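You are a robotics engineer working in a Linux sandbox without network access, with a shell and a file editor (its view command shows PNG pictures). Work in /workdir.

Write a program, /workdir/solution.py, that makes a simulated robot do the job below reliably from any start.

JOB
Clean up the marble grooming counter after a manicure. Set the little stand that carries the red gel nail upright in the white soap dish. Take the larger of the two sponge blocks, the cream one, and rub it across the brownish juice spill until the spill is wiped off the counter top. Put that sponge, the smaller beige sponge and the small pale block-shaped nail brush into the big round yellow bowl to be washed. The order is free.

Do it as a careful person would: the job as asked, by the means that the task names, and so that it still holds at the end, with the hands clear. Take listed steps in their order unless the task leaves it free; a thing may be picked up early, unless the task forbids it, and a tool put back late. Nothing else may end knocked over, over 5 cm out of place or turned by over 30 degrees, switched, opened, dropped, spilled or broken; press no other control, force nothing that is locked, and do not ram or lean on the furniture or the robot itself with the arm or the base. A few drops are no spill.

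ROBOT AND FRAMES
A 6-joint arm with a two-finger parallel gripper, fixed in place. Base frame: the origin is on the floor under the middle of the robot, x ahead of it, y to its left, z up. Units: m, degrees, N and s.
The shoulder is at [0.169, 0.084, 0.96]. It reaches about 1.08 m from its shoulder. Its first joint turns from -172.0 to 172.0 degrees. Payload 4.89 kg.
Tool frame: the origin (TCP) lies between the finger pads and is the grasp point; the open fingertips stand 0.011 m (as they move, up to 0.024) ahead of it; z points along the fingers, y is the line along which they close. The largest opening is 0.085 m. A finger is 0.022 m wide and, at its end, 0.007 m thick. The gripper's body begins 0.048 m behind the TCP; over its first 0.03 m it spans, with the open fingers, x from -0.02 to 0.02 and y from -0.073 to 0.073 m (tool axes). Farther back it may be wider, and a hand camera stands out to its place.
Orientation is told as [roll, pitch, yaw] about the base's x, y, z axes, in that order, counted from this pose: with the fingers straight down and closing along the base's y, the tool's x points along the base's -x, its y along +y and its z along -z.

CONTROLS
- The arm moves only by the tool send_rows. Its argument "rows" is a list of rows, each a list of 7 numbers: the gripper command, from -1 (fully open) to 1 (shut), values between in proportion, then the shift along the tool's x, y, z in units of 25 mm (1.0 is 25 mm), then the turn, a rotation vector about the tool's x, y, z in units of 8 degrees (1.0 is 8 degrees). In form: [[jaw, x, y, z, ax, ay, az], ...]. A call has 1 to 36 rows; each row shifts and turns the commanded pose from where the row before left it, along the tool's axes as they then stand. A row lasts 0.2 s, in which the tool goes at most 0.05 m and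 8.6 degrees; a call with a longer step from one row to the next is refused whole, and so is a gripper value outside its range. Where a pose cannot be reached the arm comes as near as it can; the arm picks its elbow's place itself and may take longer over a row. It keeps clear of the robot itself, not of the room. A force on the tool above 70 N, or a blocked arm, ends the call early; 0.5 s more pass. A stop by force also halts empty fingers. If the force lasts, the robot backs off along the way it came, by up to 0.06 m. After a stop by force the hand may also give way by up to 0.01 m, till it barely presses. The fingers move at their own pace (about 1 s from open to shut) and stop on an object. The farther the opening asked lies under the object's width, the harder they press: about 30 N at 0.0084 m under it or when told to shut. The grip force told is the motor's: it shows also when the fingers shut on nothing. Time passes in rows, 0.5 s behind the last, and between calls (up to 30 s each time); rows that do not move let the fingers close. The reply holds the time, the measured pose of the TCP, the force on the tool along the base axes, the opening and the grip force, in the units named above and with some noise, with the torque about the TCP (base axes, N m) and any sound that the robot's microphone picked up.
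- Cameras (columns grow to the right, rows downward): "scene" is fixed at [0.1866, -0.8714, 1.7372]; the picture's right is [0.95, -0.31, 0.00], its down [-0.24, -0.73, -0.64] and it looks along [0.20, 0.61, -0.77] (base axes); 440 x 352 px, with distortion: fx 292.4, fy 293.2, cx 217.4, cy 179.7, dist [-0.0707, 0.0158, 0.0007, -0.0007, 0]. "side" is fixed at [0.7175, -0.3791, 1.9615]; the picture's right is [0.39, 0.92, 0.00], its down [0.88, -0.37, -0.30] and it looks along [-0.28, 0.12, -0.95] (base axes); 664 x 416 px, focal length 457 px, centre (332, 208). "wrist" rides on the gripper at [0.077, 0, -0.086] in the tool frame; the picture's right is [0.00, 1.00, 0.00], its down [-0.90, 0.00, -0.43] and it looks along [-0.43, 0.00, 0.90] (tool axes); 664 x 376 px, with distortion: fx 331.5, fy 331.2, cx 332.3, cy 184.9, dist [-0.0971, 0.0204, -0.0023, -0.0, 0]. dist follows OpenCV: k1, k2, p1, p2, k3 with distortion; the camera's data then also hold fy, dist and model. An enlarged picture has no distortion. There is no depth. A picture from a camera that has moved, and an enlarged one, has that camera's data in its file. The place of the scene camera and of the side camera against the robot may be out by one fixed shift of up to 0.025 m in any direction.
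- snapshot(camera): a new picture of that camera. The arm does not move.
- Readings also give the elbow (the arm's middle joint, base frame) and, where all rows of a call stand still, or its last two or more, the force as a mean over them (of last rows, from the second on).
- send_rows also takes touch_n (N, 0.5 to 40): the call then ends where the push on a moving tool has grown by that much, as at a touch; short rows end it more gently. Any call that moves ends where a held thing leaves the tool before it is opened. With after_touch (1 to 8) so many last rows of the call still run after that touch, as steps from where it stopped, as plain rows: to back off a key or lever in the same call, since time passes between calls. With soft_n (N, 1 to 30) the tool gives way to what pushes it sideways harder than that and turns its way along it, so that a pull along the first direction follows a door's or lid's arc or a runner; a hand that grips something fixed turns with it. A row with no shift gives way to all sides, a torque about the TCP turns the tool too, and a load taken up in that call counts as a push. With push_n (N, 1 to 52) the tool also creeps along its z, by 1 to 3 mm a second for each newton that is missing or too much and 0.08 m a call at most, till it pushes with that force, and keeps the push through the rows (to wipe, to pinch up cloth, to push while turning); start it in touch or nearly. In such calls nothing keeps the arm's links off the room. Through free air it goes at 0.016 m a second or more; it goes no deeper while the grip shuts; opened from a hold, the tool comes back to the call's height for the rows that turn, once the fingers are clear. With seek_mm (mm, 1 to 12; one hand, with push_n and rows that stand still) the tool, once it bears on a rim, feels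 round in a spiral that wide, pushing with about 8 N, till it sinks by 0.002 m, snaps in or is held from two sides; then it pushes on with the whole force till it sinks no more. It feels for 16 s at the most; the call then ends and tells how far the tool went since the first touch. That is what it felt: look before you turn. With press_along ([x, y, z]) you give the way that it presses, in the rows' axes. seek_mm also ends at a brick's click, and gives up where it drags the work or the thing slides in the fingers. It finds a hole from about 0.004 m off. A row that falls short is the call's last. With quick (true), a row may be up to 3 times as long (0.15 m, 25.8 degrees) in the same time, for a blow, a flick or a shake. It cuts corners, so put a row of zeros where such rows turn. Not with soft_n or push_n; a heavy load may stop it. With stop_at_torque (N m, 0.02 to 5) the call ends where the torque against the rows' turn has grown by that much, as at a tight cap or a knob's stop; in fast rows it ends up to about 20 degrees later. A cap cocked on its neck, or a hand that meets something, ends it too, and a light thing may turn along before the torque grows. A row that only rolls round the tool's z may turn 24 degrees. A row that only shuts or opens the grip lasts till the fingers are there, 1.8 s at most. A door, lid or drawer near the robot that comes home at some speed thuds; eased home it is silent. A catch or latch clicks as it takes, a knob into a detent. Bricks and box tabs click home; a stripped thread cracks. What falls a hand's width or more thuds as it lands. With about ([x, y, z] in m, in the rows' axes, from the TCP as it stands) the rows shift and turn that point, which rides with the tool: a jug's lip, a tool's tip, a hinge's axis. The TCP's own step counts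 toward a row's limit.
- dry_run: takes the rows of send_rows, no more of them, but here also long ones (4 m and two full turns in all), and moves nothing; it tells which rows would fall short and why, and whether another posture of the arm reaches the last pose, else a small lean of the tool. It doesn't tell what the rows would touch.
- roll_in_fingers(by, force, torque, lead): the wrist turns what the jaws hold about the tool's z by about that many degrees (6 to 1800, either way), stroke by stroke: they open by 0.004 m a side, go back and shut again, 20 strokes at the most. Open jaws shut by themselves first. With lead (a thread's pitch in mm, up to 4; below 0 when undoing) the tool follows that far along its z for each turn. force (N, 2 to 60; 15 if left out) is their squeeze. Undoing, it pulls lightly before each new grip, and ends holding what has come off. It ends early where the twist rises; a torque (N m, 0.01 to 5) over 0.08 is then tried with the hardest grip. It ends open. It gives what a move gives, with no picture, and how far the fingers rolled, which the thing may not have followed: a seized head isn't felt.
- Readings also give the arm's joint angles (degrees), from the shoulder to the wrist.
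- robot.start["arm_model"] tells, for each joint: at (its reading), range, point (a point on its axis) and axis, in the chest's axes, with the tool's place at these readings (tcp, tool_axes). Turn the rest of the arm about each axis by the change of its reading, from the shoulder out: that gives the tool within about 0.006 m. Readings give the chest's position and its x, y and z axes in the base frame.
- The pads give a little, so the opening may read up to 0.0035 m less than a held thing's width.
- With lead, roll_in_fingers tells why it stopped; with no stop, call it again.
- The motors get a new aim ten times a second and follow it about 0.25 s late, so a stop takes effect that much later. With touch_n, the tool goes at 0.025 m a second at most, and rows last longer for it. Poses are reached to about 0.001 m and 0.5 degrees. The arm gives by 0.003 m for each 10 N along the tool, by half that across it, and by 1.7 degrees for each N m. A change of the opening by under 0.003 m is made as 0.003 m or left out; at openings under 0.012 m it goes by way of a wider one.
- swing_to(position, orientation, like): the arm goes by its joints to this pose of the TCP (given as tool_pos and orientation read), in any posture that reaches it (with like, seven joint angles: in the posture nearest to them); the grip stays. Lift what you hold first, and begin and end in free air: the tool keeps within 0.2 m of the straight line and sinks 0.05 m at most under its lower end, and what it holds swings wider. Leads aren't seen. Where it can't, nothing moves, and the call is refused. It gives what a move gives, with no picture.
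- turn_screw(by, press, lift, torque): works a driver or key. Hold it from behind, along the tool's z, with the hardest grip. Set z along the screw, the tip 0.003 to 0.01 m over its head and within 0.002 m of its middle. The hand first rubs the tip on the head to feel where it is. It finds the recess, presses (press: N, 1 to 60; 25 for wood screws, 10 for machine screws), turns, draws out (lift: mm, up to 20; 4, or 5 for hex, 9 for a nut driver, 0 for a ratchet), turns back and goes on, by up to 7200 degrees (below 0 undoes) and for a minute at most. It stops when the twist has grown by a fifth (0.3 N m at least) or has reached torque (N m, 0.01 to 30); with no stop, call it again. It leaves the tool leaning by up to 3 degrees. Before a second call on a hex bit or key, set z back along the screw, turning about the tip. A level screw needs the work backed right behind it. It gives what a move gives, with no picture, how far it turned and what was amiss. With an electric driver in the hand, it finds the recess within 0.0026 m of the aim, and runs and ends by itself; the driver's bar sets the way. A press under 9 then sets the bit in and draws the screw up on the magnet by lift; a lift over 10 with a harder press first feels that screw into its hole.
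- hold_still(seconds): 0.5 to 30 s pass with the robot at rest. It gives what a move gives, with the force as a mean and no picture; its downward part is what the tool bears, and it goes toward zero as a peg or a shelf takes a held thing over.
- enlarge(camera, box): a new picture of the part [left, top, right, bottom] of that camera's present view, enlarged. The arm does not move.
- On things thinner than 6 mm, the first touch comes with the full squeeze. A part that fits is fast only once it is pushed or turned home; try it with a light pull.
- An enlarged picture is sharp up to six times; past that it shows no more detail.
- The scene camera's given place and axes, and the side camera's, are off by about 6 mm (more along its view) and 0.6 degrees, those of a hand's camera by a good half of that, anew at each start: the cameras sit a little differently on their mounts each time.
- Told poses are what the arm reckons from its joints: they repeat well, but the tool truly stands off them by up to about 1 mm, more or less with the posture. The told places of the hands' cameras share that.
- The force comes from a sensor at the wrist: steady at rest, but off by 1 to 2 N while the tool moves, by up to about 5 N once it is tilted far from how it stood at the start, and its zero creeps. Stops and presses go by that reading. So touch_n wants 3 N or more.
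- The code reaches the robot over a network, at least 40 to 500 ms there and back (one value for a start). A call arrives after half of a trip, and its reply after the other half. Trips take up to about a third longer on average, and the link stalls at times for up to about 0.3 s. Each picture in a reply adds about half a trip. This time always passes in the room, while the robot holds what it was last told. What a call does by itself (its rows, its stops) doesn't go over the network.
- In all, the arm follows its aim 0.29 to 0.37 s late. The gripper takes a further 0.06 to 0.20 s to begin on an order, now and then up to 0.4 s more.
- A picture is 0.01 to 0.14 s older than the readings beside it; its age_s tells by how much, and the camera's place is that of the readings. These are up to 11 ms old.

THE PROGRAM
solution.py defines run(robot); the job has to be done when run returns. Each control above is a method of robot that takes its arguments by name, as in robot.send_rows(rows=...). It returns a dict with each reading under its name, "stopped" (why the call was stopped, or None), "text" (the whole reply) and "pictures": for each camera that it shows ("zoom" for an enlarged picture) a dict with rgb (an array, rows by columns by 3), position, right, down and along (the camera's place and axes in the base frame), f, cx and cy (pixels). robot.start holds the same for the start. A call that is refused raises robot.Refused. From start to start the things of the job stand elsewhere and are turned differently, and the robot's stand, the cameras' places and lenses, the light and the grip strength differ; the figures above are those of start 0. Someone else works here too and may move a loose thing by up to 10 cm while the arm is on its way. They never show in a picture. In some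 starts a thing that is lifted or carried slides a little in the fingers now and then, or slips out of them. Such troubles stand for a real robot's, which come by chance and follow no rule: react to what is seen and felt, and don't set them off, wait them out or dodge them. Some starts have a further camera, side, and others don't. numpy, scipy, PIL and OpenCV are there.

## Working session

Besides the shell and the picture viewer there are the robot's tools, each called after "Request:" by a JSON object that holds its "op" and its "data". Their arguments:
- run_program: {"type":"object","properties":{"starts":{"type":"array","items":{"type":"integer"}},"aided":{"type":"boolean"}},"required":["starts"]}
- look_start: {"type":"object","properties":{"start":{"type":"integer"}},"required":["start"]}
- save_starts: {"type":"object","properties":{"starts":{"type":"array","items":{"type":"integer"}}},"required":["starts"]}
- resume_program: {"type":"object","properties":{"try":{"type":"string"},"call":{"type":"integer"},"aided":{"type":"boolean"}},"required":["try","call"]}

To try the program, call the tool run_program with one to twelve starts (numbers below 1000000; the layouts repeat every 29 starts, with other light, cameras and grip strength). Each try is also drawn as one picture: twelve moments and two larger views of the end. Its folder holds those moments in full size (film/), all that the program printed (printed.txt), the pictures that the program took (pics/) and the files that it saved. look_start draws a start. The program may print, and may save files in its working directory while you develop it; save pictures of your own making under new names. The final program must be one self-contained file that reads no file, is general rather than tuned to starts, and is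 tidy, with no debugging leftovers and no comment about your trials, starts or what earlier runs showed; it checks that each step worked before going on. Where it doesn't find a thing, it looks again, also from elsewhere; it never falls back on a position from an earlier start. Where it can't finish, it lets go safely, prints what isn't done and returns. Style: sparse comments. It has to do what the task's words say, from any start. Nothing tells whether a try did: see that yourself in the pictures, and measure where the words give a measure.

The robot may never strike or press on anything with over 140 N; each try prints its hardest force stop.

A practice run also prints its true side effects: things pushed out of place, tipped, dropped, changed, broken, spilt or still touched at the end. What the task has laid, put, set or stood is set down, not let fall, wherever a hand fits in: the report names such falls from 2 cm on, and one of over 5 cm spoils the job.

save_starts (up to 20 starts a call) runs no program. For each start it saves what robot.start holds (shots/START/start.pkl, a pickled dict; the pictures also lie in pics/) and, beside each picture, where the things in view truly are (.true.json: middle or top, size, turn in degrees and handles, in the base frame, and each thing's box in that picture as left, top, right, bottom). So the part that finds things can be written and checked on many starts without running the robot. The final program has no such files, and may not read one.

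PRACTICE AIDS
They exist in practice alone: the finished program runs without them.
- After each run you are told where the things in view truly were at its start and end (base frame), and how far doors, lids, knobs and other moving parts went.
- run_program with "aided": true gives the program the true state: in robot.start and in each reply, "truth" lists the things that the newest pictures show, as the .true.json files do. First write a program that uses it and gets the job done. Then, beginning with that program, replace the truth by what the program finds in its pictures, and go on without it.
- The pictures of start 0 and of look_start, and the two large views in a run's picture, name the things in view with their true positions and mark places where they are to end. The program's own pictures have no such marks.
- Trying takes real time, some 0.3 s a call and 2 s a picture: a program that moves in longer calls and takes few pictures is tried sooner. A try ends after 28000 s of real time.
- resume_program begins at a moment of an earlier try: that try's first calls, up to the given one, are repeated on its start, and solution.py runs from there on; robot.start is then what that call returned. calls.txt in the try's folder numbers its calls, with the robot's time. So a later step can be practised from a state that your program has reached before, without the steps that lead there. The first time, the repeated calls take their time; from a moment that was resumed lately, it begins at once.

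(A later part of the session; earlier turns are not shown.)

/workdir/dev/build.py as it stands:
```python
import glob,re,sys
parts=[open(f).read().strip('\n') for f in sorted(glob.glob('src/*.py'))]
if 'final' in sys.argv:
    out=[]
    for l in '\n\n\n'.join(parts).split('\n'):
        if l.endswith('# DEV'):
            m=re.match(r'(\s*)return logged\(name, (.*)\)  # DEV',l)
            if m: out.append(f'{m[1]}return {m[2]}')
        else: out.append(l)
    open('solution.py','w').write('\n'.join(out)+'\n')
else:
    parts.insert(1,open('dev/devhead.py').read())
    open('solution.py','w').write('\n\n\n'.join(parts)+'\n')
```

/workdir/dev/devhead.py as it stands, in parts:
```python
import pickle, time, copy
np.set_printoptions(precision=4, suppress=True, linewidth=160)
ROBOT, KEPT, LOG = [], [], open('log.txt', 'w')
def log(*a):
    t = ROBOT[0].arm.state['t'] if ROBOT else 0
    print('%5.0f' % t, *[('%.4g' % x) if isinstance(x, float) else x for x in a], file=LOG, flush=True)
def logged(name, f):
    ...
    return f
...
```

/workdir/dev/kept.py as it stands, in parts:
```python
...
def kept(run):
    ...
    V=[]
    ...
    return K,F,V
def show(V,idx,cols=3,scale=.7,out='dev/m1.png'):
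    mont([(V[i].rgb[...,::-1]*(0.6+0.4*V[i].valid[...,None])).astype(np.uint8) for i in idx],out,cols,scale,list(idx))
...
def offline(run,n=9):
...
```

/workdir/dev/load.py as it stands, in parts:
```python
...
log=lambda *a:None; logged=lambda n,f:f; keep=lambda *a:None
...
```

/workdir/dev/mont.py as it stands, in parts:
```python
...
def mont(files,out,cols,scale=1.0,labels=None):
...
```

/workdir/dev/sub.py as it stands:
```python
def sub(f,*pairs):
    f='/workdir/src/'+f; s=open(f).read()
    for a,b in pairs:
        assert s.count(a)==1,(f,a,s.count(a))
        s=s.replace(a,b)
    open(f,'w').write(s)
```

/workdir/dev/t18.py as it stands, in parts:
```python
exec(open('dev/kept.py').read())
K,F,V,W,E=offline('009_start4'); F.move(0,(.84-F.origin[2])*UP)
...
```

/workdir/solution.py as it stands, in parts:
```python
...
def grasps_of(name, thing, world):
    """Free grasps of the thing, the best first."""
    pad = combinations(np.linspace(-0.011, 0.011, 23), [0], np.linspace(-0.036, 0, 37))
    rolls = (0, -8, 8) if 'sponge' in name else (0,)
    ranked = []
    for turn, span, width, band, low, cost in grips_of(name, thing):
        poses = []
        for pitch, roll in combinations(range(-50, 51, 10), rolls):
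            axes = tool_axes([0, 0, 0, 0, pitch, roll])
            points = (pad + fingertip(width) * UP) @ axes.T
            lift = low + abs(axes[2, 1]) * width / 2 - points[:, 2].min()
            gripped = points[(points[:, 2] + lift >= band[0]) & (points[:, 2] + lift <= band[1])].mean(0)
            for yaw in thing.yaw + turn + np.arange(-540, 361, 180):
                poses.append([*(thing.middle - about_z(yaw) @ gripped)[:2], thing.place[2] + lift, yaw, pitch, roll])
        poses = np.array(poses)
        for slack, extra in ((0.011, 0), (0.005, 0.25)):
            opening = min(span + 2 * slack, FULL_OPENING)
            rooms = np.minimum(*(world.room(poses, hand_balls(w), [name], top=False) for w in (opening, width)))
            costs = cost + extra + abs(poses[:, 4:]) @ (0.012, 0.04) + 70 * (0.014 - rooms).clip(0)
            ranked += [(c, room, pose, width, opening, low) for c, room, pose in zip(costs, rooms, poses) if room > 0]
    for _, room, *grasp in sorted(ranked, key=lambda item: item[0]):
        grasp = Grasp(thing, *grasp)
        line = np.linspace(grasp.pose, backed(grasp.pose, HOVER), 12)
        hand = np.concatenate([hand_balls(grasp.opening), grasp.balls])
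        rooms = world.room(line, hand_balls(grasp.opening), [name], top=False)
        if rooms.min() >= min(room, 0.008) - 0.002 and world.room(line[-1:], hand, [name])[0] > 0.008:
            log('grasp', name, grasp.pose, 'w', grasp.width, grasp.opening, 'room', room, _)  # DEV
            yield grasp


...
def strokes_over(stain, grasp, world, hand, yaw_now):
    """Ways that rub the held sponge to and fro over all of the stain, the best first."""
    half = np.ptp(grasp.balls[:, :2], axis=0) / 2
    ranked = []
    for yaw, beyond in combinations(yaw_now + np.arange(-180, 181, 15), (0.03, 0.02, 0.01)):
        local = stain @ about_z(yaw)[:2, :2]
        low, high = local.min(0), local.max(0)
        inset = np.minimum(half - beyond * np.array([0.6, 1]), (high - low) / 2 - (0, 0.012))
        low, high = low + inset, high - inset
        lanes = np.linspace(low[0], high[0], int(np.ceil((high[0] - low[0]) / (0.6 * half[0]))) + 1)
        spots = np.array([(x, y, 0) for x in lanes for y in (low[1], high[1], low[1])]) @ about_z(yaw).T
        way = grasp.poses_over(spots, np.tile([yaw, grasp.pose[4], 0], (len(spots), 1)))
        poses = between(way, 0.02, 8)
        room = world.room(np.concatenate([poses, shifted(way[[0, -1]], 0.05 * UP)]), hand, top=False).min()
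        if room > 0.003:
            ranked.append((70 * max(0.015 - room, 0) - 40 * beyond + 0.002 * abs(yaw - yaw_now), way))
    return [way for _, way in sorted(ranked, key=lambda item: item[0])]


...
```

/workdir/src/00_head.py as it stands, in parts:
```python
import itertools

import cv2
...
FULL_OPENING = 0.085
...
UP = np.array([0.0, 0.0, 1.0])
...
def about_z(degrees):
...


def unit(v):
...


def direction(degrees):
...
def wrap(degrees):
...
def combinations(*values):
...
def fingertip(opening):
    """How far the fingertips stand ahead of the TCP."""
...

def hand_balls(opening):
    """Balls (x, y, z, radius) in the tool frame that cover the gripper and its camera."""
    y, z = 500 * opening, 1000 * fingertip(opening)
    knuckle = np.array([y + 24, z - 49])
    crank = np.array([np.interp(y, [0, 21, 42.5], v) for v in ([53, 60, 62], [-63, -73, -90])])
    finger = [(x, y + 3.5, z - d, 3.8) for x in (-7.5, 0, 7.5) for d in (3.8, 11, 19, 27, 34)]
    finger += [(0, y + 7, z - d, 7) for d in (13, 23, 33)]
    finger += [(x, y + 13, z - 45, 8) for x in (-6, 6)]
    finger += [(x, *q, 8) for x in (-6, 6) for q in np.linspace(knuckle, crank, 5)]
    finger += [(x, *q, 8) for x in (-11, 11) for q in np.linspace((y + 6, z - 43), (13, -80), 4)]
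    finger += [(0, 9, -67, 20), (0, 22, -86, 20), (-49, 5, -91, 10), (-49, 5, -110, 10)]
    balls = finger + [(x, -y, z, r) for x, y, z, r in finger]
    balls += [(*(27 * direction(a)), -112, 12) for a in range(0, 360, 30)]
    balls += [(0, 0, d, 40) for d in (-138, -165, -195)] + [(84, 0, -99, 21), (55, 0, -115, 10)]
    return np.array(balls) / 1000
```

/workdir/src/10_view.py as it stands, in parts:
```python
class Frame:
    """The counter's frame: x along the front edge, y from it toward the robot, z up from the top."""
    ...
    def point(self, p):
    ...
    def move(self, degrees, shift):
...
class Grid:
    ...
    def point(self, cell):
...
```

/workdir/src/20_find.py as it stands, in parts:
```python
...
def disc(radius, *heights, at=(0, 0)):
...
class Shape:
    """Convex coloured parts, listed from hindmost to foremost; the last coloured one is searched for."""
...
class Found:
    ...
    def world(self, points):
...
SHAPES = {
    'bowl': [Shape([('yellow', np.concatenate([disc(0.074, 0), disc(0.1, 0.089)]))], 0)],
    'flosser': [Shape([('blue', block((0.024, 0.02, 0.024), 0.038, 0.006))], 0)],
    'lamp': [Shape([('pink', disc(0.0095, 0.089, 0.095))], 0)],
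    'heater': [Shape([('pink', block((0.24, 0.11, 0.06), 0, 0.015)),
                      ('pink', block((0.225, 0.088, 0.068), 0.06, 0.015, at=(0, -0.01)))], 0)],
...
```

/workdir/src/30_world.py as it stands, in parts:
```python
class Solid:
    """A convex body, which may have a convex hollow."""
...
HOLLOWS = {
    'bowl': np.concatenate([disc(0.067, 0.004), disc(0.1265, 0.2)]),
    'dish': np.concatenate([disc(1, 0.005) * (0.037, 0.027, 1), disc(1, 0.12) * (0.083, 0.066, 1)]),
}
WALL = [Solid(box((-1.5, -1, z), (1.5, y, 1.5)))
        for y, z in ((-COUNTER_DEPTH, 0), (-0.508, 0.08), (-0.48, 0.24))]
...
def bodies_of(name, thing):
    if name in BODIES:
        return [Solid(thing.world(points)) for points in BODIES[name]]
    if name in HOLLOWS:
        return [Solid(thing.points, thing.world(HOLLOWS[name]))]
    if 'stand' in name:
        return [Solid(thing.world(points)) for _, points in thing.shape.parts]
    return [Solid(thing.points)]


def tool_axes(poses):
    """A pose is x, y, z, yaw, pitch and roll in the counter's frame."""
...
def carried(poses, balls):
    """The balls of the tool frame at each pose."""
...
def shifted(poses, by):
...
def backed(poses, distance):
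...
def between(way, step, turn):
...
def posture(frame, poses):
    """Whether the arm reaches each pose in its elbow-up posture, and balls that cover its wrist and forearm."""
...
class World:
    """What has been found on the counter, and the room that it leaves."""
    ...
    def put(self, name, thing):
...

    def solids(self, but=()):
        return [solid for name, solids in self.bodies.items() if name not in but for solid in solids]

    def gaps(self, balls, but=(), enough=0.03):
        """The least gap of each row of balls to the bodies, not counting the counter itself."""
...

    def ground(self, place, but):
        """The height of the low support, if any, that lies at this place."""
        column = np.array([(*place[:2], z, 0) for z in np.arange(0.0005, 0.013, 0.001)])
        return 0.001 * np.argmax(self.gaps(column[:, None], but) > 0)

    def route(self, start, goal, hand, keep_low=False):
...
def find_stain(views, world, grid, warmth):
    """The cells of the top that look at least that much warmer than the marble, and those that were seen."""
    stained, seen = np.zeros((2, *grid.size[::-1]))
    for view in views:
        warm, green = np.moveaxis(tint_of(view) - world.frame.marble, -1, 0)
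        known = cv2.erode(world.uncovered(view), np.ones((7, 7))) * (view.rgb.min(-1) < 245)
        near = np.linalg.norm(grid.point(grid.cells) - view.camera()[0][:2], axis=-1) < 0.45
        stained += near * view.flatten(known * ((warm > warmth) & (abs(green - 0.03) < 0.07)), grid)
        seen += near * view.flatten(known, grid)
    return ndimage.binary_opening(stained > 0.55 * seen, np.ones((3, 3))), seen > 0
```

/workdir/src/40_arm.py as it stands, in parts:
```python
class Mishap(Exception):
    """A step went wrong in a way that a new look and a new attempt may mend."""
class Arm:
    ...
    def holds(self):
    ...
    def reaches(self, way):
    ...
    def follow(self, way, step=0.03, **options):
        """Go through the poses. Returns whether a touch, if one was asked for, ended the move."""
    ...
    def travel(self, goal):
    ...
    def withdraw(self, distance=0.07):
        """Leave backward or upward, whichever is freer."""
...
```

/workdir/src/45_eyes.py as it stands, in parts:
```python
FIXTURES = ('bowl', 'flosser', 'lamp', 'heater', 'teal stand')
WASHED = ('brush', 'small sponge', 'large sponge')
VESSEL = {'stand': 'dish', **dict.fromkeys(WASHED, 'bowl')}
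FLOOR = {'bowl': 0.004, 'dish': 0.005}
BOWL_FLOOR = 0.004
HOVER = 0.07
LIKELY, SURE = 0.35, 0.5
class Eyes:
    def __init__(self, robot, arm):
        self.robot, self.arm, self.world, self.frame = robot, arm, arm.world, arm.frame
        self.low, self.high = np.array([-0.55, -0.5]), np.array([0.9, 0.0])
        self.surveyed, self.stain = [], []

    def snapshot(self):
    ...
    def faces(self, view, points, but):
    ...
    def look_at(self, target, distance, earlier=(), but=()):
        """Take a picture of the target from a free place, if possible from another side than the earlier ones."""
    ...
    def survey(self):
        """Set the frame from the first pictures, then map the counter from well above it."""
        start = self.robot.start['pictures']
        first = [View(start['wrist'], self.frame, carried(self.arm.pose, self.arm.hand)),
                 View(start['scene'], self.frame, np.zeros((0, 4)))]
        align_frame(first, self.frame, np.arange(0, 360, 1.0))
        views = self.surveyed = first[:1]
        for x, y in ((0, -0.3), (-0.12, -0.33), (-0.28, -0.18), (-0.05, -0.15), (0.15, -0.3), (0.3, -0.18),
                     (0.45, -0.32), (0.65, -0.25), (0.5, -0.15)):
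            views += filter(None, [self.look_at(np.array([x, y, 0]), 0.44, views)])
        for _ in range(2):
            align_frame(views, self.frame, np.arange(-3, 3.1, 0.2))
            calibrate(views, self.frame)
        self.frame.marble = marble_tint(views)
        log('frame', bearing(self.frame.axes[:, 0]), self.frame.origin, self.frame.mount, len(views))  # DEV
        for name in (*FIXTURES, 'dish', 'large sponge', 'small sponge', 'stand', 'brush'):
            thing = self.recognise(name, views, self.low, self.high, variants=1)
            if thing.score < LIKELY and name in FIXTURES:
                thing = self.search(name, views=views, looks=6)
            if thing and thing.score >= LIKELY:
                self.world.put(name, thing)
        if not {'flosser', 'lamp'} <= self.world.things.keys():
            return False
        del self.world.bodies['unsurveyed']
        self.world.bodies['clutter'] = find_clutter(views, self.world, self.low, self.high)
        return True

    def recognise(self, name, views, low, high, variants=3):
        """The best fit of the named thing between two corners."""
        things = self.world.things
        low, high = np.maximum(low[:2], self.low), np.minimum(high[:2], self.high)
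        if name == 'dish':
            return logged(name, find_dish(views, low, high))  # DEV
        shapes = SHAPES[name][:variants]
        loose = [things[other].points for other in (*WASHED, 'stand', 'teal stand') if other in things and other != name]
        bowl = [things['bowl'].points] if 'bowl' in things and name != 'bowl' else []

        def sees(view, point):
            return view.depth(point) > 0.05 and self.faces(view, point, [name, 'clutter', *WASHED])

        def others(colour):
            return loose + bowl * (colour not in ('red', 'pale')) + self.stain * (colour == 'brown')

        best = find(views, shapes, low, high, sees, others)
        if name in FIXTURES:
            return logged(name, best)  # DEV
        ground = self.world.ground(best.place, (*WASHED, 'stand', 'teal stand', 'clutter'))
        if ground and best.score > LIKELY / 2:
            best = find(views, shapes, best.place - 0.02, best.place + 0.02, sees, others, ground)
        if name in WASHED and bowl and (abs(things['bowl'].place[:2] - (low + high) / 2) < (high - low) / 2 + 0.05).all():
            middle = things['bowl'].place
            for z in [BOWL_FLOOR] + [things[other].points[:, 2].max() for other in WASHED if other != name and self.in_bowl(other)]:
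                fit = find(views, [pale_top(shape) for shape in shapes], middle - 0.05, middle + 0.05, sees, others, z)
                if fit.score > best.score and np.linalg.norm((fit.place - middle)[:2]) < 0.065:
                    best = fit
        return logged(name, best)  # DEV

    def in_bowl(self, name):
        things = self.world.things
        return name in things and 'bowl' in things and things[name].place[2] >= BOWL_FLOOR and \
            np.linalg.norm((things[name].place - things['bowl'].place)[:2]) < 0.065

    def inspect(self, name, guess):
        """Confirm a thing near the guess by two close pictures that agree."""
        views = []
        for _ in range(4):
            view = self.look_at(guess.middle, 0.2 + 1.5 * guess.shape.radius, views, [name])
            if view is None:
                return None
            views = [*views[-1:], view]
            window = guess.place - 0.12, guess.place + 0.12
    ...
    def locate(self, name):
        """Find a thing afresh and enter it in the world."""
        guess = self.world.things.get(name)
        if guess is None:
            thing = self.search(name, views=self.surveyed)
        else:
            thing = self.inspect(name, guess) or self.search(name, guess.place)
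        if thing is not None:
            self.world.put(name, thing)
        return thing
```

View /workdir/start0/pics/000_scene.png

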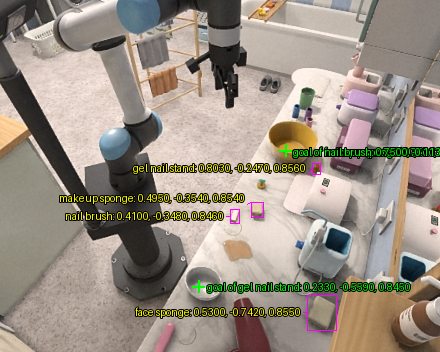

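```bash
cd /workdir && cp -r src dev/src_v1 && cat > src/48_plan.py <<'EOF'
# turn: from the thing's yaw; span, width, free: the openings that just clear it, hold it and let it go;
# band: the heights that are gripped; low: the height of the pads' lowest corner.
Grip = collections.namedtuple('Grip', 'turn span width free band low cost')

# A way for all three things to lie side by side on the bowl's floor: x, y and yaw.
PACKING = {'large sponge': (0, 0.024, 0), 'small sponge': (-0.018, -0.03, 0), 'brush': (0.025, -0.033, 90)}


class Grasp:
    """A way to hold a thing: the tool's pose, the opening on the way in, and the thing in the tool frame."""

    def __init__(self, thing, pose, grip, opening):
        self.thing, self.pose, self.grip, self.opening = thing, pose, grip, opening
        points = thing.shape.points
        points = np.concatenate([points, points * (0, 1, 1), points * (1, 0, 1)])
        points = points[np.unique(np.round(points / 0.005), axis=0, return_index=True)[1]]
        self.balls = np.pad((thing.world(points) - pose[:3]) @ tool_axes(pose), ((0, 0), (0, 1)))
        self.middle = (thing.middle - pose[:3]) @ tool_axes(pose)

    def poses_over(self, spots, turns):
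        """Poses that bring the thing's middle over the spots, and it or the fingertips down to their height."""
        poses = np.pad(turns, ((0, 0), (3, 0)))
        axes = tool_axes(poses)
        ends = np.concatenate([self.balls, finger_ends(self.grip.width)])[:, :3]
        poses[:, :2] = spots[:, :2] - (axes @ self.middle)[:, :2]
        poses[:, 2] = spots[:, 2] - (axes[:, 2] @ ends.T).min(1)
        return poses

    def thing_at(self, pose):
        turn = pose[3] - self.pose[3]
        middle = pose[:3] + tool_axes(pose) @ self.middle
        place = middle + about_z(turn) @ (self.thing.place - self.thing.middle)
        return Found(self.thing.shape, place, self.thing.yaw + turn, 0.0)


def is_fallen(name, thing):
    return name == 'stand' and any(thing.shape.tipped)


def grips_of(name, thing):
    length, width, height = np.ptp(thing.shape.points, axis=0)
    if is_fallen(name, thing):
        yield Grip(0, 0.034, 0.034, 0.043, (0.012, 0.021), 0.007, 0)
    elif name == 'stand':
        for turn in (-30, -15, 0, 15, 30):
            span = 0.0132 + 0.0128 * abs(direction(turn)[1])
            yield Grip(turn, span, 0.0132, 0.024, (0.028, 0.032), 0.011, 0.012 * abs(turn))
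        for turn in range(0, 180, 15):
            yield Grip(turn, 0.034, 0.034, 0.043, (0, 0.005), 0.001, 0.8)
    else:
        for turn, span, cost in ((0, width, 0), (90, length, 0.3 + (length > 0.07))):
            if name == 'brush':
                yield Grip(turn, span, span, span + 0.009, (0, height if any(thing.shape.tipped) else 0.007), 0.001, cost)
            else:
                yield Grip(turn, span, 0.63 * span, span + 0.004, (0, height), max(0.009, height - 0.035), cost)


def grasps_of(name, thing, world):
    """Free grasps of the thing, the best first."""
    pad = combinations(np.linspace(-0.011, 0.011, 23), [0], np.linspace(-0.036, 0, 37))
    rolls = (0, -8, 8) if 'sponge' in name else (0,)
    fallen = is_fallen(name, thing)
    aim = thing.world(thing.shape.parts[0][1].mean(0)) if fallen else thing.middle
    ranked = []
    for grip in grips_of(name, thing):
        poses = []
        for pitch, roll in combinations(range(-50, 51, 10), rolls):
            axes = tool_axes([0, 0, 0, 0, pitch, roll])
            points = (pad + fingertip(grip.width) * UP) @ axes.T
            lift = grip.low + abs(axes[2, 1]) * grip.width / 2 - points[:, 2].min()
            gripped = points[(points[:, 2] + lift >= grip.band[0]) & (points[:, 2] + lift <= grip.band[1])].mean(0)
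            for yaw in thing.yaw + grip.turn + np.arange(-540, 361, 180):
                poses.append([*(aim - about_z(yaw) @ gripped)[:2], thing.place[2] + lift, yaw, pitch, roll])
        poses = np.array(poses)
        # A fallen stand is best taken with the hand leaning over its nail, so that it can be turned upright.
        leans = poses[:, 4:] - fallen * np.outer(direction(poses[:, 3] - thing.yaw)[:, 0], (45, 0))
        for slack, extra in ((0.011, 0), (0.005, 0.25)):
            opening = min(grip.span + 2 * slack, FULL_OPENING)
            rooms = np.minimum(*(world.room(poses, hand_balls(w), [name], top=False) for w in (opening, grip.width)))
            costs = grip.cost + extra + abs(leans) @ (0.012, 0.04) + 70 * (0.014 - rooms).clip(0)
            ranked += [(cost, room, pose, grip, opening) for cost, room, pose in zip(costs, rooms, poses) if room > 0]
    for cost, room, pose, grip, opening in sorted(ranked, key=lambda item: item[0]):
        grasp, hand = Grasp(thing, pose, grip, opening), hand_balls(opening)
        line = np.linspace(pose, backed(pose, HOVER), 12)
        if (world.room(line, hand, [name], top=False).min() >= min(room, 0.008) - 0.002
                and world.room(line[-1:], np.concatenate([hand, grasp.balls]), [name])[0] > 0.008):
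            log('grasp', name, pose, 'w', grip.width, opening, 'room', room, cost)  # DEV
            yield grasp


def footprints(shape, middles, yaws):
    half = np.ptp(shape.points, axis=0) / 2
    along, across = (half[i] * direction(np.asarray(yaws) + 90 * i) for i in (0, 1))
    return np.stack([middles[..., :2] + a * along + b * across for a, b in ((1, 1), (-1, 1), (-1, -1), (1, -1))], -2)


def overlap(a, b):
    """How deep rectangles, given by their corners, reach into each other."""
    a, b = np.broadcast_arrays(a, b)
    axes = unit(np.concatenate([np.diff(corners[..., :3, :], axis=-2) for corners in (a, b)], -2)).swapaxes(-1, -2)
    a, b = a @ axes, b @ axes
    return np.minimum(a.max(-2) - b.min(-2), b.max(-2) - a.min(-2)).min(-1).clip(0)


def places_in_bowl(name, grasp, world):
    """Poses and costs for laying the thing beside those in the bowl, with room left for those to come."""
    bowl = world.things['bowl']
    radii, angles, yaws = combinations(np.arange(0.004, 0.047, 0.003), range(0, 360, 15), range(0, 180, 10)).T
    spots = bowl.place + np.pad(radii[:, None] * direction(angles), ((0, 0), (0, 1))) + FLOOR['bowl'] * UP
    own = footprints(grasp.thing.shape, spots, yaws + grasp.thing.yaw - grasp.pose[3])
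    fits = np.linalg.norm(own - bowl.place[:2], axis=-1).max(1) < 0.071
    own, spots, radii, angles, yaws = (a[fits] for a in (own, spots, radii, angles, yaws))
    others = [other for other in WASHED if other != name]
    contents = [world.things[other] for other in others if world.in_bowl(other)]
    laid = [footprints(thing.shape, thing.middle, thing.yaw) for thing in contents]
    cost = np.zeros(len(own))
    for thing, corners in zip(contents, laid):
        depth = overlap(own, corners - 0.003 * unit(thing.middle[:2] - corners))
        spots[depth > 0.008, 2] = spots[depth > 0.008, 2].clip(thing.points[:, 2].max())
        cost += 200 * depth
    turns, sides = combinations(range(0, 360, 15), (-1, 1)).T
    taken = np.zeros((len(own), len(turns)))
    for other in others:
        if not world.in_bowl(other):
            x, y, yaw = PACKING[other]
            slots = bowl.place[:2] + x * sides[:, None] * direction(turns) + y * direction(turns + 90)
            slots = footprints(SHAPES[other][0], slots, turns + yaw)
            taken += overlap(own[:, None], slots) + sum(overlap(corners, slots) for corners in laid)
    cost += 150 * taken.min(1)
    pitch = grasp.pose[4]
    options = combinations(range(len(own)), range(-360, 360, 180), {pitch - np.clip(pitch, -by, by) for by in (0, 15, 30)})
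    index = options[:, 0].astype(int)
    yaws = yaws[index] + options[:, 1]
    outward = radii[index] * np.sin(np.radians(angles[index] - yaws))
    rolls = 700 * (outward - outward.clip(-0.012, 0.012))  # near the wall the hand leans away from it
    poses = grasp.poses_over(spots[index], np.column_stack([yaws, options[:, 2], rolls]))
    return poses, cost[index] + 0.02 * abs(poses[:, 4:] - grasp.pose[4:]).sum(1)


def places_in_dish(grasp, world):
    pitch = grasp.pose[4]
    dish = world.things['dish']
    options = combinations((-0.008, 0, 0.008), dish.yaw + np.arange(-360, 360, 15),
                           {pitch - np.clip(pitch, -by, by) for by in (0, 8, 16)}, [0])
    spots = dish.world(options[:, :1] * (1, 0, 0) + FLOOR['dish'] * UP)
    poses = grasp.poses_over(spots, options[:, 1:])
    return poses, 20 * abs(options[:, 0]) + 0.03 * abs(poses[:, 4] - pitch)


def places_on_counter(grasp, world, name):
    """Poses and costs for setting the thing down in the open: level, or a stand as near upright as may be."""
    spots = combinations(grasp.thing.place[0] + np.arange(-0.3, 0.31, 0.02), np.arange(-0.25, -0.06, 0.02), [0])
    above = np.pad(spots + 0.02 * UP, ((0, 0), (0, 1)))[:, None]
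    cost = np.linalg.norm(spots - grasp.thing.place, axis=1) - 20 * world.gaps(above, [name], enough=0.09)
    best = np.argsort(cost)[:20]
    options = combinations(best, range(-360, 360, 30), range(-60, 61, 10), [0])
    index = options[:, 0].astype(int)
    poses = grasp.poses_over(spots[index], options[:, 1:])
    top = about_z(grasp.thing.yaw) @ grasp.thing.shape.turn[:, 2] if name == 'stand' else UP
    return poses, cost[index] + 3 * np.arccos((tool_axes(poses)[:, 2] @ (top @ tool_axes(grasp.pose))).clip(-1, 1))


def places_for(name, grasp, world, vessel, yaw_now):
    """Free poses that set the held thing down in the vessel, each with a hover above it, the best first."""
    if vessel == 'bowl':
        poses, cost = places_in_bowl(name, grasp, world)
    elif vessel == 'dish':
        poses, cost = places_in_dish(grasp, world)
    else:
        poses, cost = places_on_counter(grasp, world, name)
    order = np.flatnonzero(posture(world.frame, poses)[0])
    order = order[np.argsort((cost + 0.0007 * abs(poses[:, 3] - yaw_now))[order])]
    hand = np.concatenate([hand_balls(grasp.grip.free), grasp.balls - (0, 0, 0, 0.003)])
    but = [name, *(other for other in WASHED if world.in_bowl(other))]
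    rise = world.things[vessel].points[:, 2].max() + 0.024 - FLOOR[vessel] if vessel else 0.05
    for batch in np.array_split(order, len(order) // 200 + 1):
        for pose in poses[batch[world.room(poses[batch], hand, but, top=False) > 0.006]]:
            line = np.linspace(pose, shifted(pose, rise * UP), 12)
            if world.room(line, hand, but, top=False).min() > 0.005 and world.room(line[-1:], hand, [name])[0] > 0.01:
                yield pose, line[-1]


def strokes_over(stain, grasp, world, hand, yaw_now):
    """Ways that rub the held sponge to and fro over all of the stain, the best first."""
    half = np.ptp(grasp.balls[:, :2], axis=0) / 2
    ranked = []
    for yaw, beyond in combinations(yaw_now + np.arange(-180, 181, 15), (0.03, 0.02, 0.01)):
        local = stain @ about_z(yaw)[:2, :2]
        low, high = local.min(0), local.max(0)
        inset = np.minimum(half - beyond * np.array([0.6, 1]), (high - low) / 2 - (0, 0.012))
        low, high = low + inset, high - inset
        lanes = np.linspace(low[0], high[0], int(np.ceil((high[0] - low[0]) / (0.6 * half[0]))) + 1)
        spots = np.array([(x, y, 0) for x in lanes for y in (low[1], high[1], low[1])]) @ about_z(yaw).T
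        way = grasp.poses_over(spots, np.tile([yaw, *grasp.pose[4:]], (len(spots), 1)))
        poses = between(way, 0.02, 8)
        room = world.room(np.concatenate([poses, shifted(way[[0, -1]], 0.05 * UP)]), hand, top=False).min()
        if room > 0.003:
            ranked.append((70 * max(0.015 - room, 0) - 40 * beyond + 0.002 * abs(yaw - yaw_now), way))
    return [way for _, way in sorted(ranked, key=lambda item: item[0])]
EOF
cat > src/50_job.py <<'EOF'
class Job:
    def __init__(self, robot):
        self.world = World(Frame())
        self.arm = Arm(robot, self.world)
        self.eyes = Eyes(robot, self.arm)
        self.done = dict.fromkeys((*VESSEL, 'spill'), False)
        self.passes_left = 6

    def has_to_wipe(self, name):
        return name == 'large sponge' and 'spill' in self.world.things and self.passes_left > 0

    def at_goal(self, name):
        if name in WASHED:
            return self.world.in_bowl(name)
        return self.world.in_dish(self.world.things[name]) and not is_fallen(name, self.world.things[name])

    def still_there(self, name, tolerance):
        """Check from where the hand is that a thing lies as it was found."""
        known, view = self.world.things[name], self.eyes.snapshot()
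        if self.eyes.faces(view, known.points, [name]).mean() < 0.6:
            return True
        thing = self.eyes.recognise(name, [view], known.place - 0.02, known.place + 0.02)
        turn = abs(wrap((thing.yaw - known.yaw) * 2)) / 2 if name in VESSEL else 0
        log('moved?', name, thing.place - known.place, turn)  # DEV
        return thing.score >= LIKELY and np.linalg.norm((thing.middle - known.middle)[:2]) < tolerance and turn < 20

    def places(self, name, grasp, yaw_now):
        vessel = None if is_fallen(name, grasp.thing) else VESSEL[name]
        return vessel, places_for(name, grasp, self.world, vessel, yaw_now)

    def move_in(self, grasp):
        """Go to the grasp. Fingers that go right down feel for the ground; returns how much higher it lies."""
        arm, feel = self.arm, grasp.grip.low < 0.003
        arm.follow([backed(grasp.pose, 0.04)], 0.012)
        touched = arm.follow([backed(grasp.pose, -0.014 * feel)], 0.003, touch_n=4)
        rise = carried(arm.pose, finger_ends(arm.width))[:, 2].min() - grasp.thing.place[2] if feel else 0
        log('down', touched, arm.pose - grasp.pose, 'rise', rise)  # DEV
        if abs(rise) > 0.006 or touched and arm.pose[2] > grasp.pose[2] + rise + 0.004:
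            raise Mishap('the fingers met something')
        if feel:
            arm.follow([shifted(grasp.pose, (rise + 0.0005) * UP)], 0.003)
        return rise

    def pick(self, name):
        arm, thing = self.arm, self.world.things[name]
        for grasp in itertools.islice(grasps_of(name, thing, self.world), 25):
            hover, grip = backed(grasp.pose, HOVER), grasp.grip
            if next(self.places(name, grasp, grasp.pose[3])[1], None):
                arm.grip(grasp.opening)
                if arm.travel(hover) and arm.reaches([grasp.pose]):
                    break
        else:
            raise Mishap('no free grasp')
        if not self.still_there(name, 0.004):
            raise Mishap('it lies elsewhere')
        rise = self.move_in(grasp)
        arm.grip(0.6 * grip.span if 'sponge' in name else 0)
        log('grip', arm.width, arm.state['grasp_force'])  # DEV
        if not arm.holds() or 'sponge' not in name and not -0.004 < arm.width - grip.width < 0.007:
            arm.grip(grasp.opening)
            raise Mishap('the grip missed')
        arm.load = Grasp(thing, shifted(arm.pose, -rise * UP), grip, grasp.opening)
        del self.world.bodies[name]
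        if thing.place[2] == 0:
            self.world.frame.move(0, rise * UP)
        arm.follow([shifted(arm.pose, 0.003 * UP), hover], 0.012)

    def hover_over(self, places):
        for pose, hover in itertools.islice(places, 8):
            if self.arm.travel(hover) and self.arm.reaches([pose]):
                return pose, hover
        raise Mishap('no free place')

    def place(self, name):
        arm = self.arm
        vessel, places = self.places(name, arm.load, arm.pose[3])
        pose, hover = self.hover_over(places)
        if vessel and not self.still_there(vessel, 0.006):
            self.eyes.locate(vessel)
            raise Mishap(f'the {vessel} stands elsewhere')
        touched = arm.follow([shifted(pose, -0.035 * UP)], 0.003, touch_n=3.5)
        log('set', name, touched, pose, arm.pose - pose)  # DEV
        if not touched or arm.pose[2] > pose[2] + (0.02 if name == 'stand' else 0.035):
            arm.follow([hover], 0.012)
            self.eyes.locate(VESSEL[name])
            raise Mishap('it did not come to rest in its place')
        self.let_go(name)

    def set_aside(self, name):
        """Set the held thing down on a free part of the counter, or else right below."""
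        arm = self.arm
        with contextlib.suppress(Mishap):
            self.hover_over(places_for(name, arm.load, self.world, None, arm.pose[3]))
        with contextlib.suppress(Mishap):
            arm.follow([shifted(arm.pose, -arm.pose[2] * UP)], 0.003, touch_n=4)
        self.let_go(name)

    def let_go(self, name):
        arm, load = self.arm, self.arm.load
        thing, arm.load = load.thing_at(arm.pose), None
        arm.grip(load.grip.free)
        arm.withdraw(0.09)
        self.world.put(name, thing)

    def rub(self, stain):
        arm = self.arm
        for way in strokes_over(stain, arm.load, self.world, arm.hand, arm.pose[3])[:6]:
            if arm.travel(shifted(way[0], 0.04 * UP)):
                break
        else:
            raise Mishap('no room to wipe')
        touched = arm.follow([shifted(way[0], -0.02 * UP)], 0.003, touch_n=3.5)
        log('wipe', touched, way[0], arm.pose - way[0], len(way))  # DEV
        if not touched or arm.pose[2] > way[0, 2] + 0.02:
            raise Mishap('the sponge did not meet the top')
        for pose in way[1:]:
            arm.follow([np.array([*pose[:2], arm.pose[2], *pose[3:]])], 0.015, push_n=6)
            log('  rub', arm.pose[2], arm.state['contact_force'], arm.state['grasp_force'])  # DEV
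        arm.follow([shifted(arm.pose, 0.05 * UP)], 0.015)

    def wipe(self):
        spill = self.world.things['spill']
        stain = spill.points[:, :2]
        while self.passes_left and len(stain) >= 10:
            self.passes_left -= 1
            self.rub(stain)
            stain = self.eyes.remains_of(spill)
        if len(stain) < 10:
            self.done['spill'] = True
            del self.world.things['spill']

    def recover(self, name):
        arm = self.arm
        if arm.load is not None and not arm.holds():
            self.world.things[name] = arm.load.thing_at(arm.pose)
            self.world.things[name].place[2] = 0
            arm.load = None
        if arm.pose[2] < 0.08:
            arm.withdraw(0.05)

    def advance(self, name):
        """Take the next step with a thing. Returns False when there is nothing more to do for it."""
        if self.arm.load is None:
            if name == 'large sponge' and not self.done['spill'] and self.passes_left == 6:
                self.eyes.locate('spill')
            if not (VESSEL[name] in self.world.things or self.eyes.locate(VESSEL[name])) or not self.eyes.locate(name):
                return False
            self.done[name] = self.at_goal(name)
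            if self.done[name] and not self.has_to_wipe(name):
                return False
            self.pick(name)
        if self.has_to_wipe(name):
            self.wipe()
        self.place(name)
        return True

    def clear_away(self, name):
        for _ in range(10):
            try:
                if not self.advance(name):
                    return
            except Mishap as mishap:
                log('MISHAP', name, mishap, self.arm.pose, self.arm.width, self.arm.state['grasp_force'])  # DEV
                with contextlib.suppress(Mishap):
                    self.recover(name)
        if self.arm.load is not None:
            self.set_aside(name)

    def work(self):
        if not self.eyes.survey():
            return
        for name in VESSEL:
            self.clear_away(name)
        self.eyes.locate('dish')
        for name in VESSEL:
            if name == 'stand' or not self.done[name]:
                self.clear_away(name)


def run(robot):
    job = Job(robot)
    ROBOT.append(job)  # DEV
    try:
        job.work()
    finally:  # DEV
        pickle.dump(KEPT, open('kept.pkl', 'wb'))  # DEV
    print(job.done)
EOF
python - <<'EOF'
import sys; sys.path.insert(0,'dev')
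from sub import sub
sub('00_head.py',("import itertools\n","import collections\nimport contextlib\nimport itertools\n"),
("def hand_balls(opening):",'''def finger_ends(opening):
    """The corners of the fingers' ends in the tool frame, as balls of no size."""
    return combinations((-0.011, 0.011), (-opening / 2 - 0.005, opening / 2 + 0.005), [fingertip(opening)], [0])


def hand_balls(opening):'''))
sub('30_world.py',
("""    'bowl': np.concatenate([disc(0.067, 0.004), disc(0.1265, 0.2)]),
    'dish': np.concatenate([disc(1, 0.005) * (0.037, 0.027, 1), disc(1, 0.12) * (0.083, 0.066, 1)]),
}
""","""    'bowl': np.concatenate([disc(0.0567, -0.03), disc(0.1265, 0.2)]),
    'dish': np.concatenate([disc(1, -0.03) * (0.023, 0.015, 1), disc(1, 0.12) * (0.083, 0.066, 1)]),
}
FLOOR = {'bowl': 0.004, 'dish': 0.005}
"""),
("""    return [Solid(thing.points)]
""","""    return [] if name == 'spill' else [Solid(thing.points)]
"""),
("""    def solids(self, but=()):""","""    def in_bowl(self, name):
        if name not in self.things or 'bowl' not in self.things:
            return False
        offset = self.things[name].place - self.things['bowl'].place
        return offset[2] > 0 and np.linalg.norm(offset[:2]) < 0.065

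    def in_dish(self, thing):
        if 'dish' not in self.things:
            return False
        dish = self.things['dish']
        return np.linalg.norm(((thing.place - dish.place) @ about_z(dish.yaw))[:2] / (0.03, 0.022)) < 1

    def solids(self, but=()):"""),
('''    def ground(self, place, but):
        """The height of the low support, if any, that lies at this place."""
        column = np.array([(*place[:2], z, 0) for z in np.arange(0.0005, 0.013, 0.001)])
        return 0.001 * np.argmax(self.gaps(column[:, None], but) > 0)
''','''    def ground(self, thing, but):
        """The height of the low support, if any, that lies under the thing."""
        if self.in_dish(thing):
            return FLOOR['dish']
        column = np.array([(*thing.place[:2], z, 0) for z in np.arange(0.0005, 0.013, 0.001)])
        return 0.001 * np.argmax(self.gaps(column[:, None], but) > 0)
'''),
("""    return ndimage.binary_opening(stained > 0.55 * seen, np.ones((3, 3))), seen > 0""",
"""    return ndimage.binary_opening(stained > 0.55 * seen, np.ones((3, 3))), seen > 0


def find_spill(views, world, low, high):
    \"\"\"The largest brown patch on the top; its size is its score.\"\"\"
    grid = Grid(low, high, 0.002)
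    labels = ndimage.label(find_stain(views, world, grid, 0.25)[0])[0]
    sizes = np.bincount(labels.ravel(), minlength=2)[1:]
    points = np.pad(grid.point(grid.cells[labels == (sizes.argmax() + 1) * sizes.any()]), ((0, 0), (0, 1)))
    return Found(Shape([('brown', points - points.mean(0))]), points.mean(0), 0, min(sizes.max() / 600, 1))"""))
sub('45_eyes.py',
("""VESSEL = {'stand': 'dish', **dict.fromkeys(WASHED, 'bowl')}
FLOOR = {'bowl': 0.004, 'dish': 0.005}
BOWL_FLOOR = 0.004
""","""VESSEL = {'brush': 'bowl', 'small sponge': 'bowl', 'stand': 'dish', 'large sponge': 'bowl'}
"""),
("        self.surveyed, self.stain = [], []\n","        self.surveyed = []\n"),
("""        for name in (*FIXTURES, 'dish', 'large sponge', 'small sponge', 'stand', 'brush'):""","""        for name in (*FIXTURES, 'dish', 'large sponge', 'small sponge', 'stand', 'brush', 'spill'):"""),
("""        shapes = SHAPES[name][:variants]
""","""        if name == 'spill':
            return logged(name, find_spill(views, self.world, low, high))  # DEV
        shapes = SHAPES[name][:variants]
"""),
("""        bowl = [things['bowl'].points] if 'bowl' in things and name != 'bowl' else []
""","""        bowl, spill = ([things[other].points] if other in things and other != name else [] for other in ('bowl', 'spill'))
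"""),
("self.stain * (colour == 'brown')","spill * (colour == 'brown')"),
("self.world.ground(best.place, (*WASHED","self.world.ground(best, (*WASHED"),
("""            for z in [BOWL_FLOOR] + [things[other].points[:, 2].max() for other in WASHED if other != name and self.in_bowl(other)]:
""","""            contents = [things[other] for other in WASHED if other != name and self.world.in_bowl(other)]
            for z in [FLOOR['bowl'], *(thing.points[:, 2].max() for thing in contents)]:
"""),
("""    def in_bowl(self, name):
        things = self.world.things
        return name in things and 'bowl' in things and things[name].place[2] >= BOWL_FLOOR and \\
            np.linalg.norm((things[name].place - things['bowl'].place)[:2]) < 0.065

""",""),
("""        if thing is not None:
            self.world.put(name, thing)
        return thing""","""        if thing is not None:
            self.world.put(name, thing)
        return thing

    def remains_of(self, spill):
        \"\"\"The places in and round the spill that still look stained, and those in it that can't be seen.\"\"\"
        places = spill.points[:, :2]
        grid, views = Grid(places.min(0) - 0.03, places.max(0) + 0.03, 0.0015), []
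        columns, rows = np.round((places - grid.low) / grid.step).astype(int).T
        unseen = places
        for look in range(5):
            views += filter(None, [self.look_at(np.append(unseen.mean(0), 0) if len(unseen) else spill.place, 0.27, views)])
            stained, seen = find_stain(views, self.world, grid, 0.09)
            unseen = places[~seen[rows, columns]]
            log('left', stained.sum(), 'unseen', len(unseen))  # DEV
            if look and not len(unseen):
                break
        return np.concatenate([grid.point(grid.cells[stained]), unseen])"""))
EOF
cat > dev/t19.py <<'EOF'
exec(open('dev/kept.py').read())
import copy
K,F,V,W,E=offline('009_start8',10)
rng=np.random.default_rng(0)
ims=[]
for trial,bp in enumerate((0,20,-30,40,10,-20)):
    W2=copy.copy(W); W2.things=dict(W.things); W2.bodies=dict(W.bodies)
    im=np.full((300,300,3),255,np.uint8); b=W.things['bowl'].place[:2]
    cv2.circle(im,(150,150),136,(0,200,200),1)
    for name in WASHED:
        th=W2.things[name]
        if name=='brush':
            th=Found(th.shape,(0.1,-0.2,0),rng.uniform(0,180),1); W2.put(name,th)
            g=next(g for g in grasps_of(name,th,W2) if g.pose[4]==bp)
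        else: g=next(grasps_of(name,th,W2))
        t=time.time()
        r=next(places_for(name,g,W2,'bowl',g.pose[3]),None)
        if r is None: print(name,'none',time.time()-t); continue
        pose=r[0]; f=g.thing_at(pose); f.place[2]=.004
        c=footprints(f.shape,f.middle,f.yaw)
        ov=[float(overlap(c,footprints(W2.things[o].shape,W2.things[o].middle,W2.things[o].yaw))) for o in WASHED if W2.in_bowl(o)]
        W2.put(name,f); print(bp,name,pose,np.array(ov),'%.1fs'%(time.time()-t))
        cv2.polylines(im,[((c-b)*2000+150).astype(np.int32)],True,(0,0,0),1)
    ims.append(im)
mont(ims,'dev/m1.png',6,.6)
EOF
python dev/t19.py
```

```text
0 brush [   0.4921   -0.0788    0.0297 -220.        0.       -6.4556] [] 0.8s
0 small sponge [   0.5361   -0.1066    0.039  -220.        0.      -12.816 ] [0.] 0.4s
0 large sponge [  0.4922  -0.1327   0.039  -40.       0.      -8.8341] [0. 0.] 0.1s
20 brush [ 0.4708 -0.122   0.0319 50.     20.      6.4556] [] 0.9s
20 small sponge [   0.4966   -0.0799    0.039  -130.        0.      -12.816 ] [0.] 0.5s
20 large sponge [ 0.5227 -0.1238  0.039  50.      0.     -8.8341] [0. 0.] 0.1s
-30 brush [   0.5282   -0.0861    0.0424 -160.        0.       -4.3208] [] 1.1s
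-30 small sponge [   0.4776   -0.0909    0.039  -170.        0.      -12.816 ] [0.] 0.4s
-30 large sponge [ 0.5026 -0.1355  0.039  10.      0.     -8.8341] [0. 0.] 0.1s
40 brush [   0.5327   -0.1299    0.0377 -180.       25.        4.55  ] [] 1.0s
40 small sponge [  0.4871  -0.1424   0.0376 -90.       0.      -3.5   ] [0.] 0.4s
40 large sponge [ 0.503  -0.0882  0.0397  0.      0.     11.2   ] [0. 0.] 0.1s
10 brush [   0.4679   -0.1123    0.0346 -210.        0.        4.55  ] [] 0.8s
10 small sponge [   0.502    -0.1464    0.0376 -120.        0.        3.5   ] [0.] 0.4s
10 large sponge [  0.5154  -0.0916   0.0397 -30.       0.      11.2   ] [0. 0.] 0.1s
-20 brush [  0.4843  -0.0814   0.0374 -30.      -5.       5.6   ] [] 0.9s
-20 small sponge [   0.47     -0.1153    0.0391 -120.        0.      -14.0301] [0.] 0.3s
-20 large sponge [ 0.5224 -0.1242  0.039  60.      0.     -9.1   ] [0. 0.] 0.1s
```

```bash
cd /workdir && python dev/build.py && python -c "import ast;ast.parse(open('solution.py').read())" && cat > dev/lg.sh <<'EOF'
#!/bin/bash
# usage: lg.sh RUN  -> condensed logs
for d in runs/$1*; do echo "== $d"; grep -v ' pic \| see \|moved?\|stop stopped\|  rub ' $d/log.txt | cut -c1-170; done
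EOF
chmod +x dev/lg.sh
```

```text
(no output)
```

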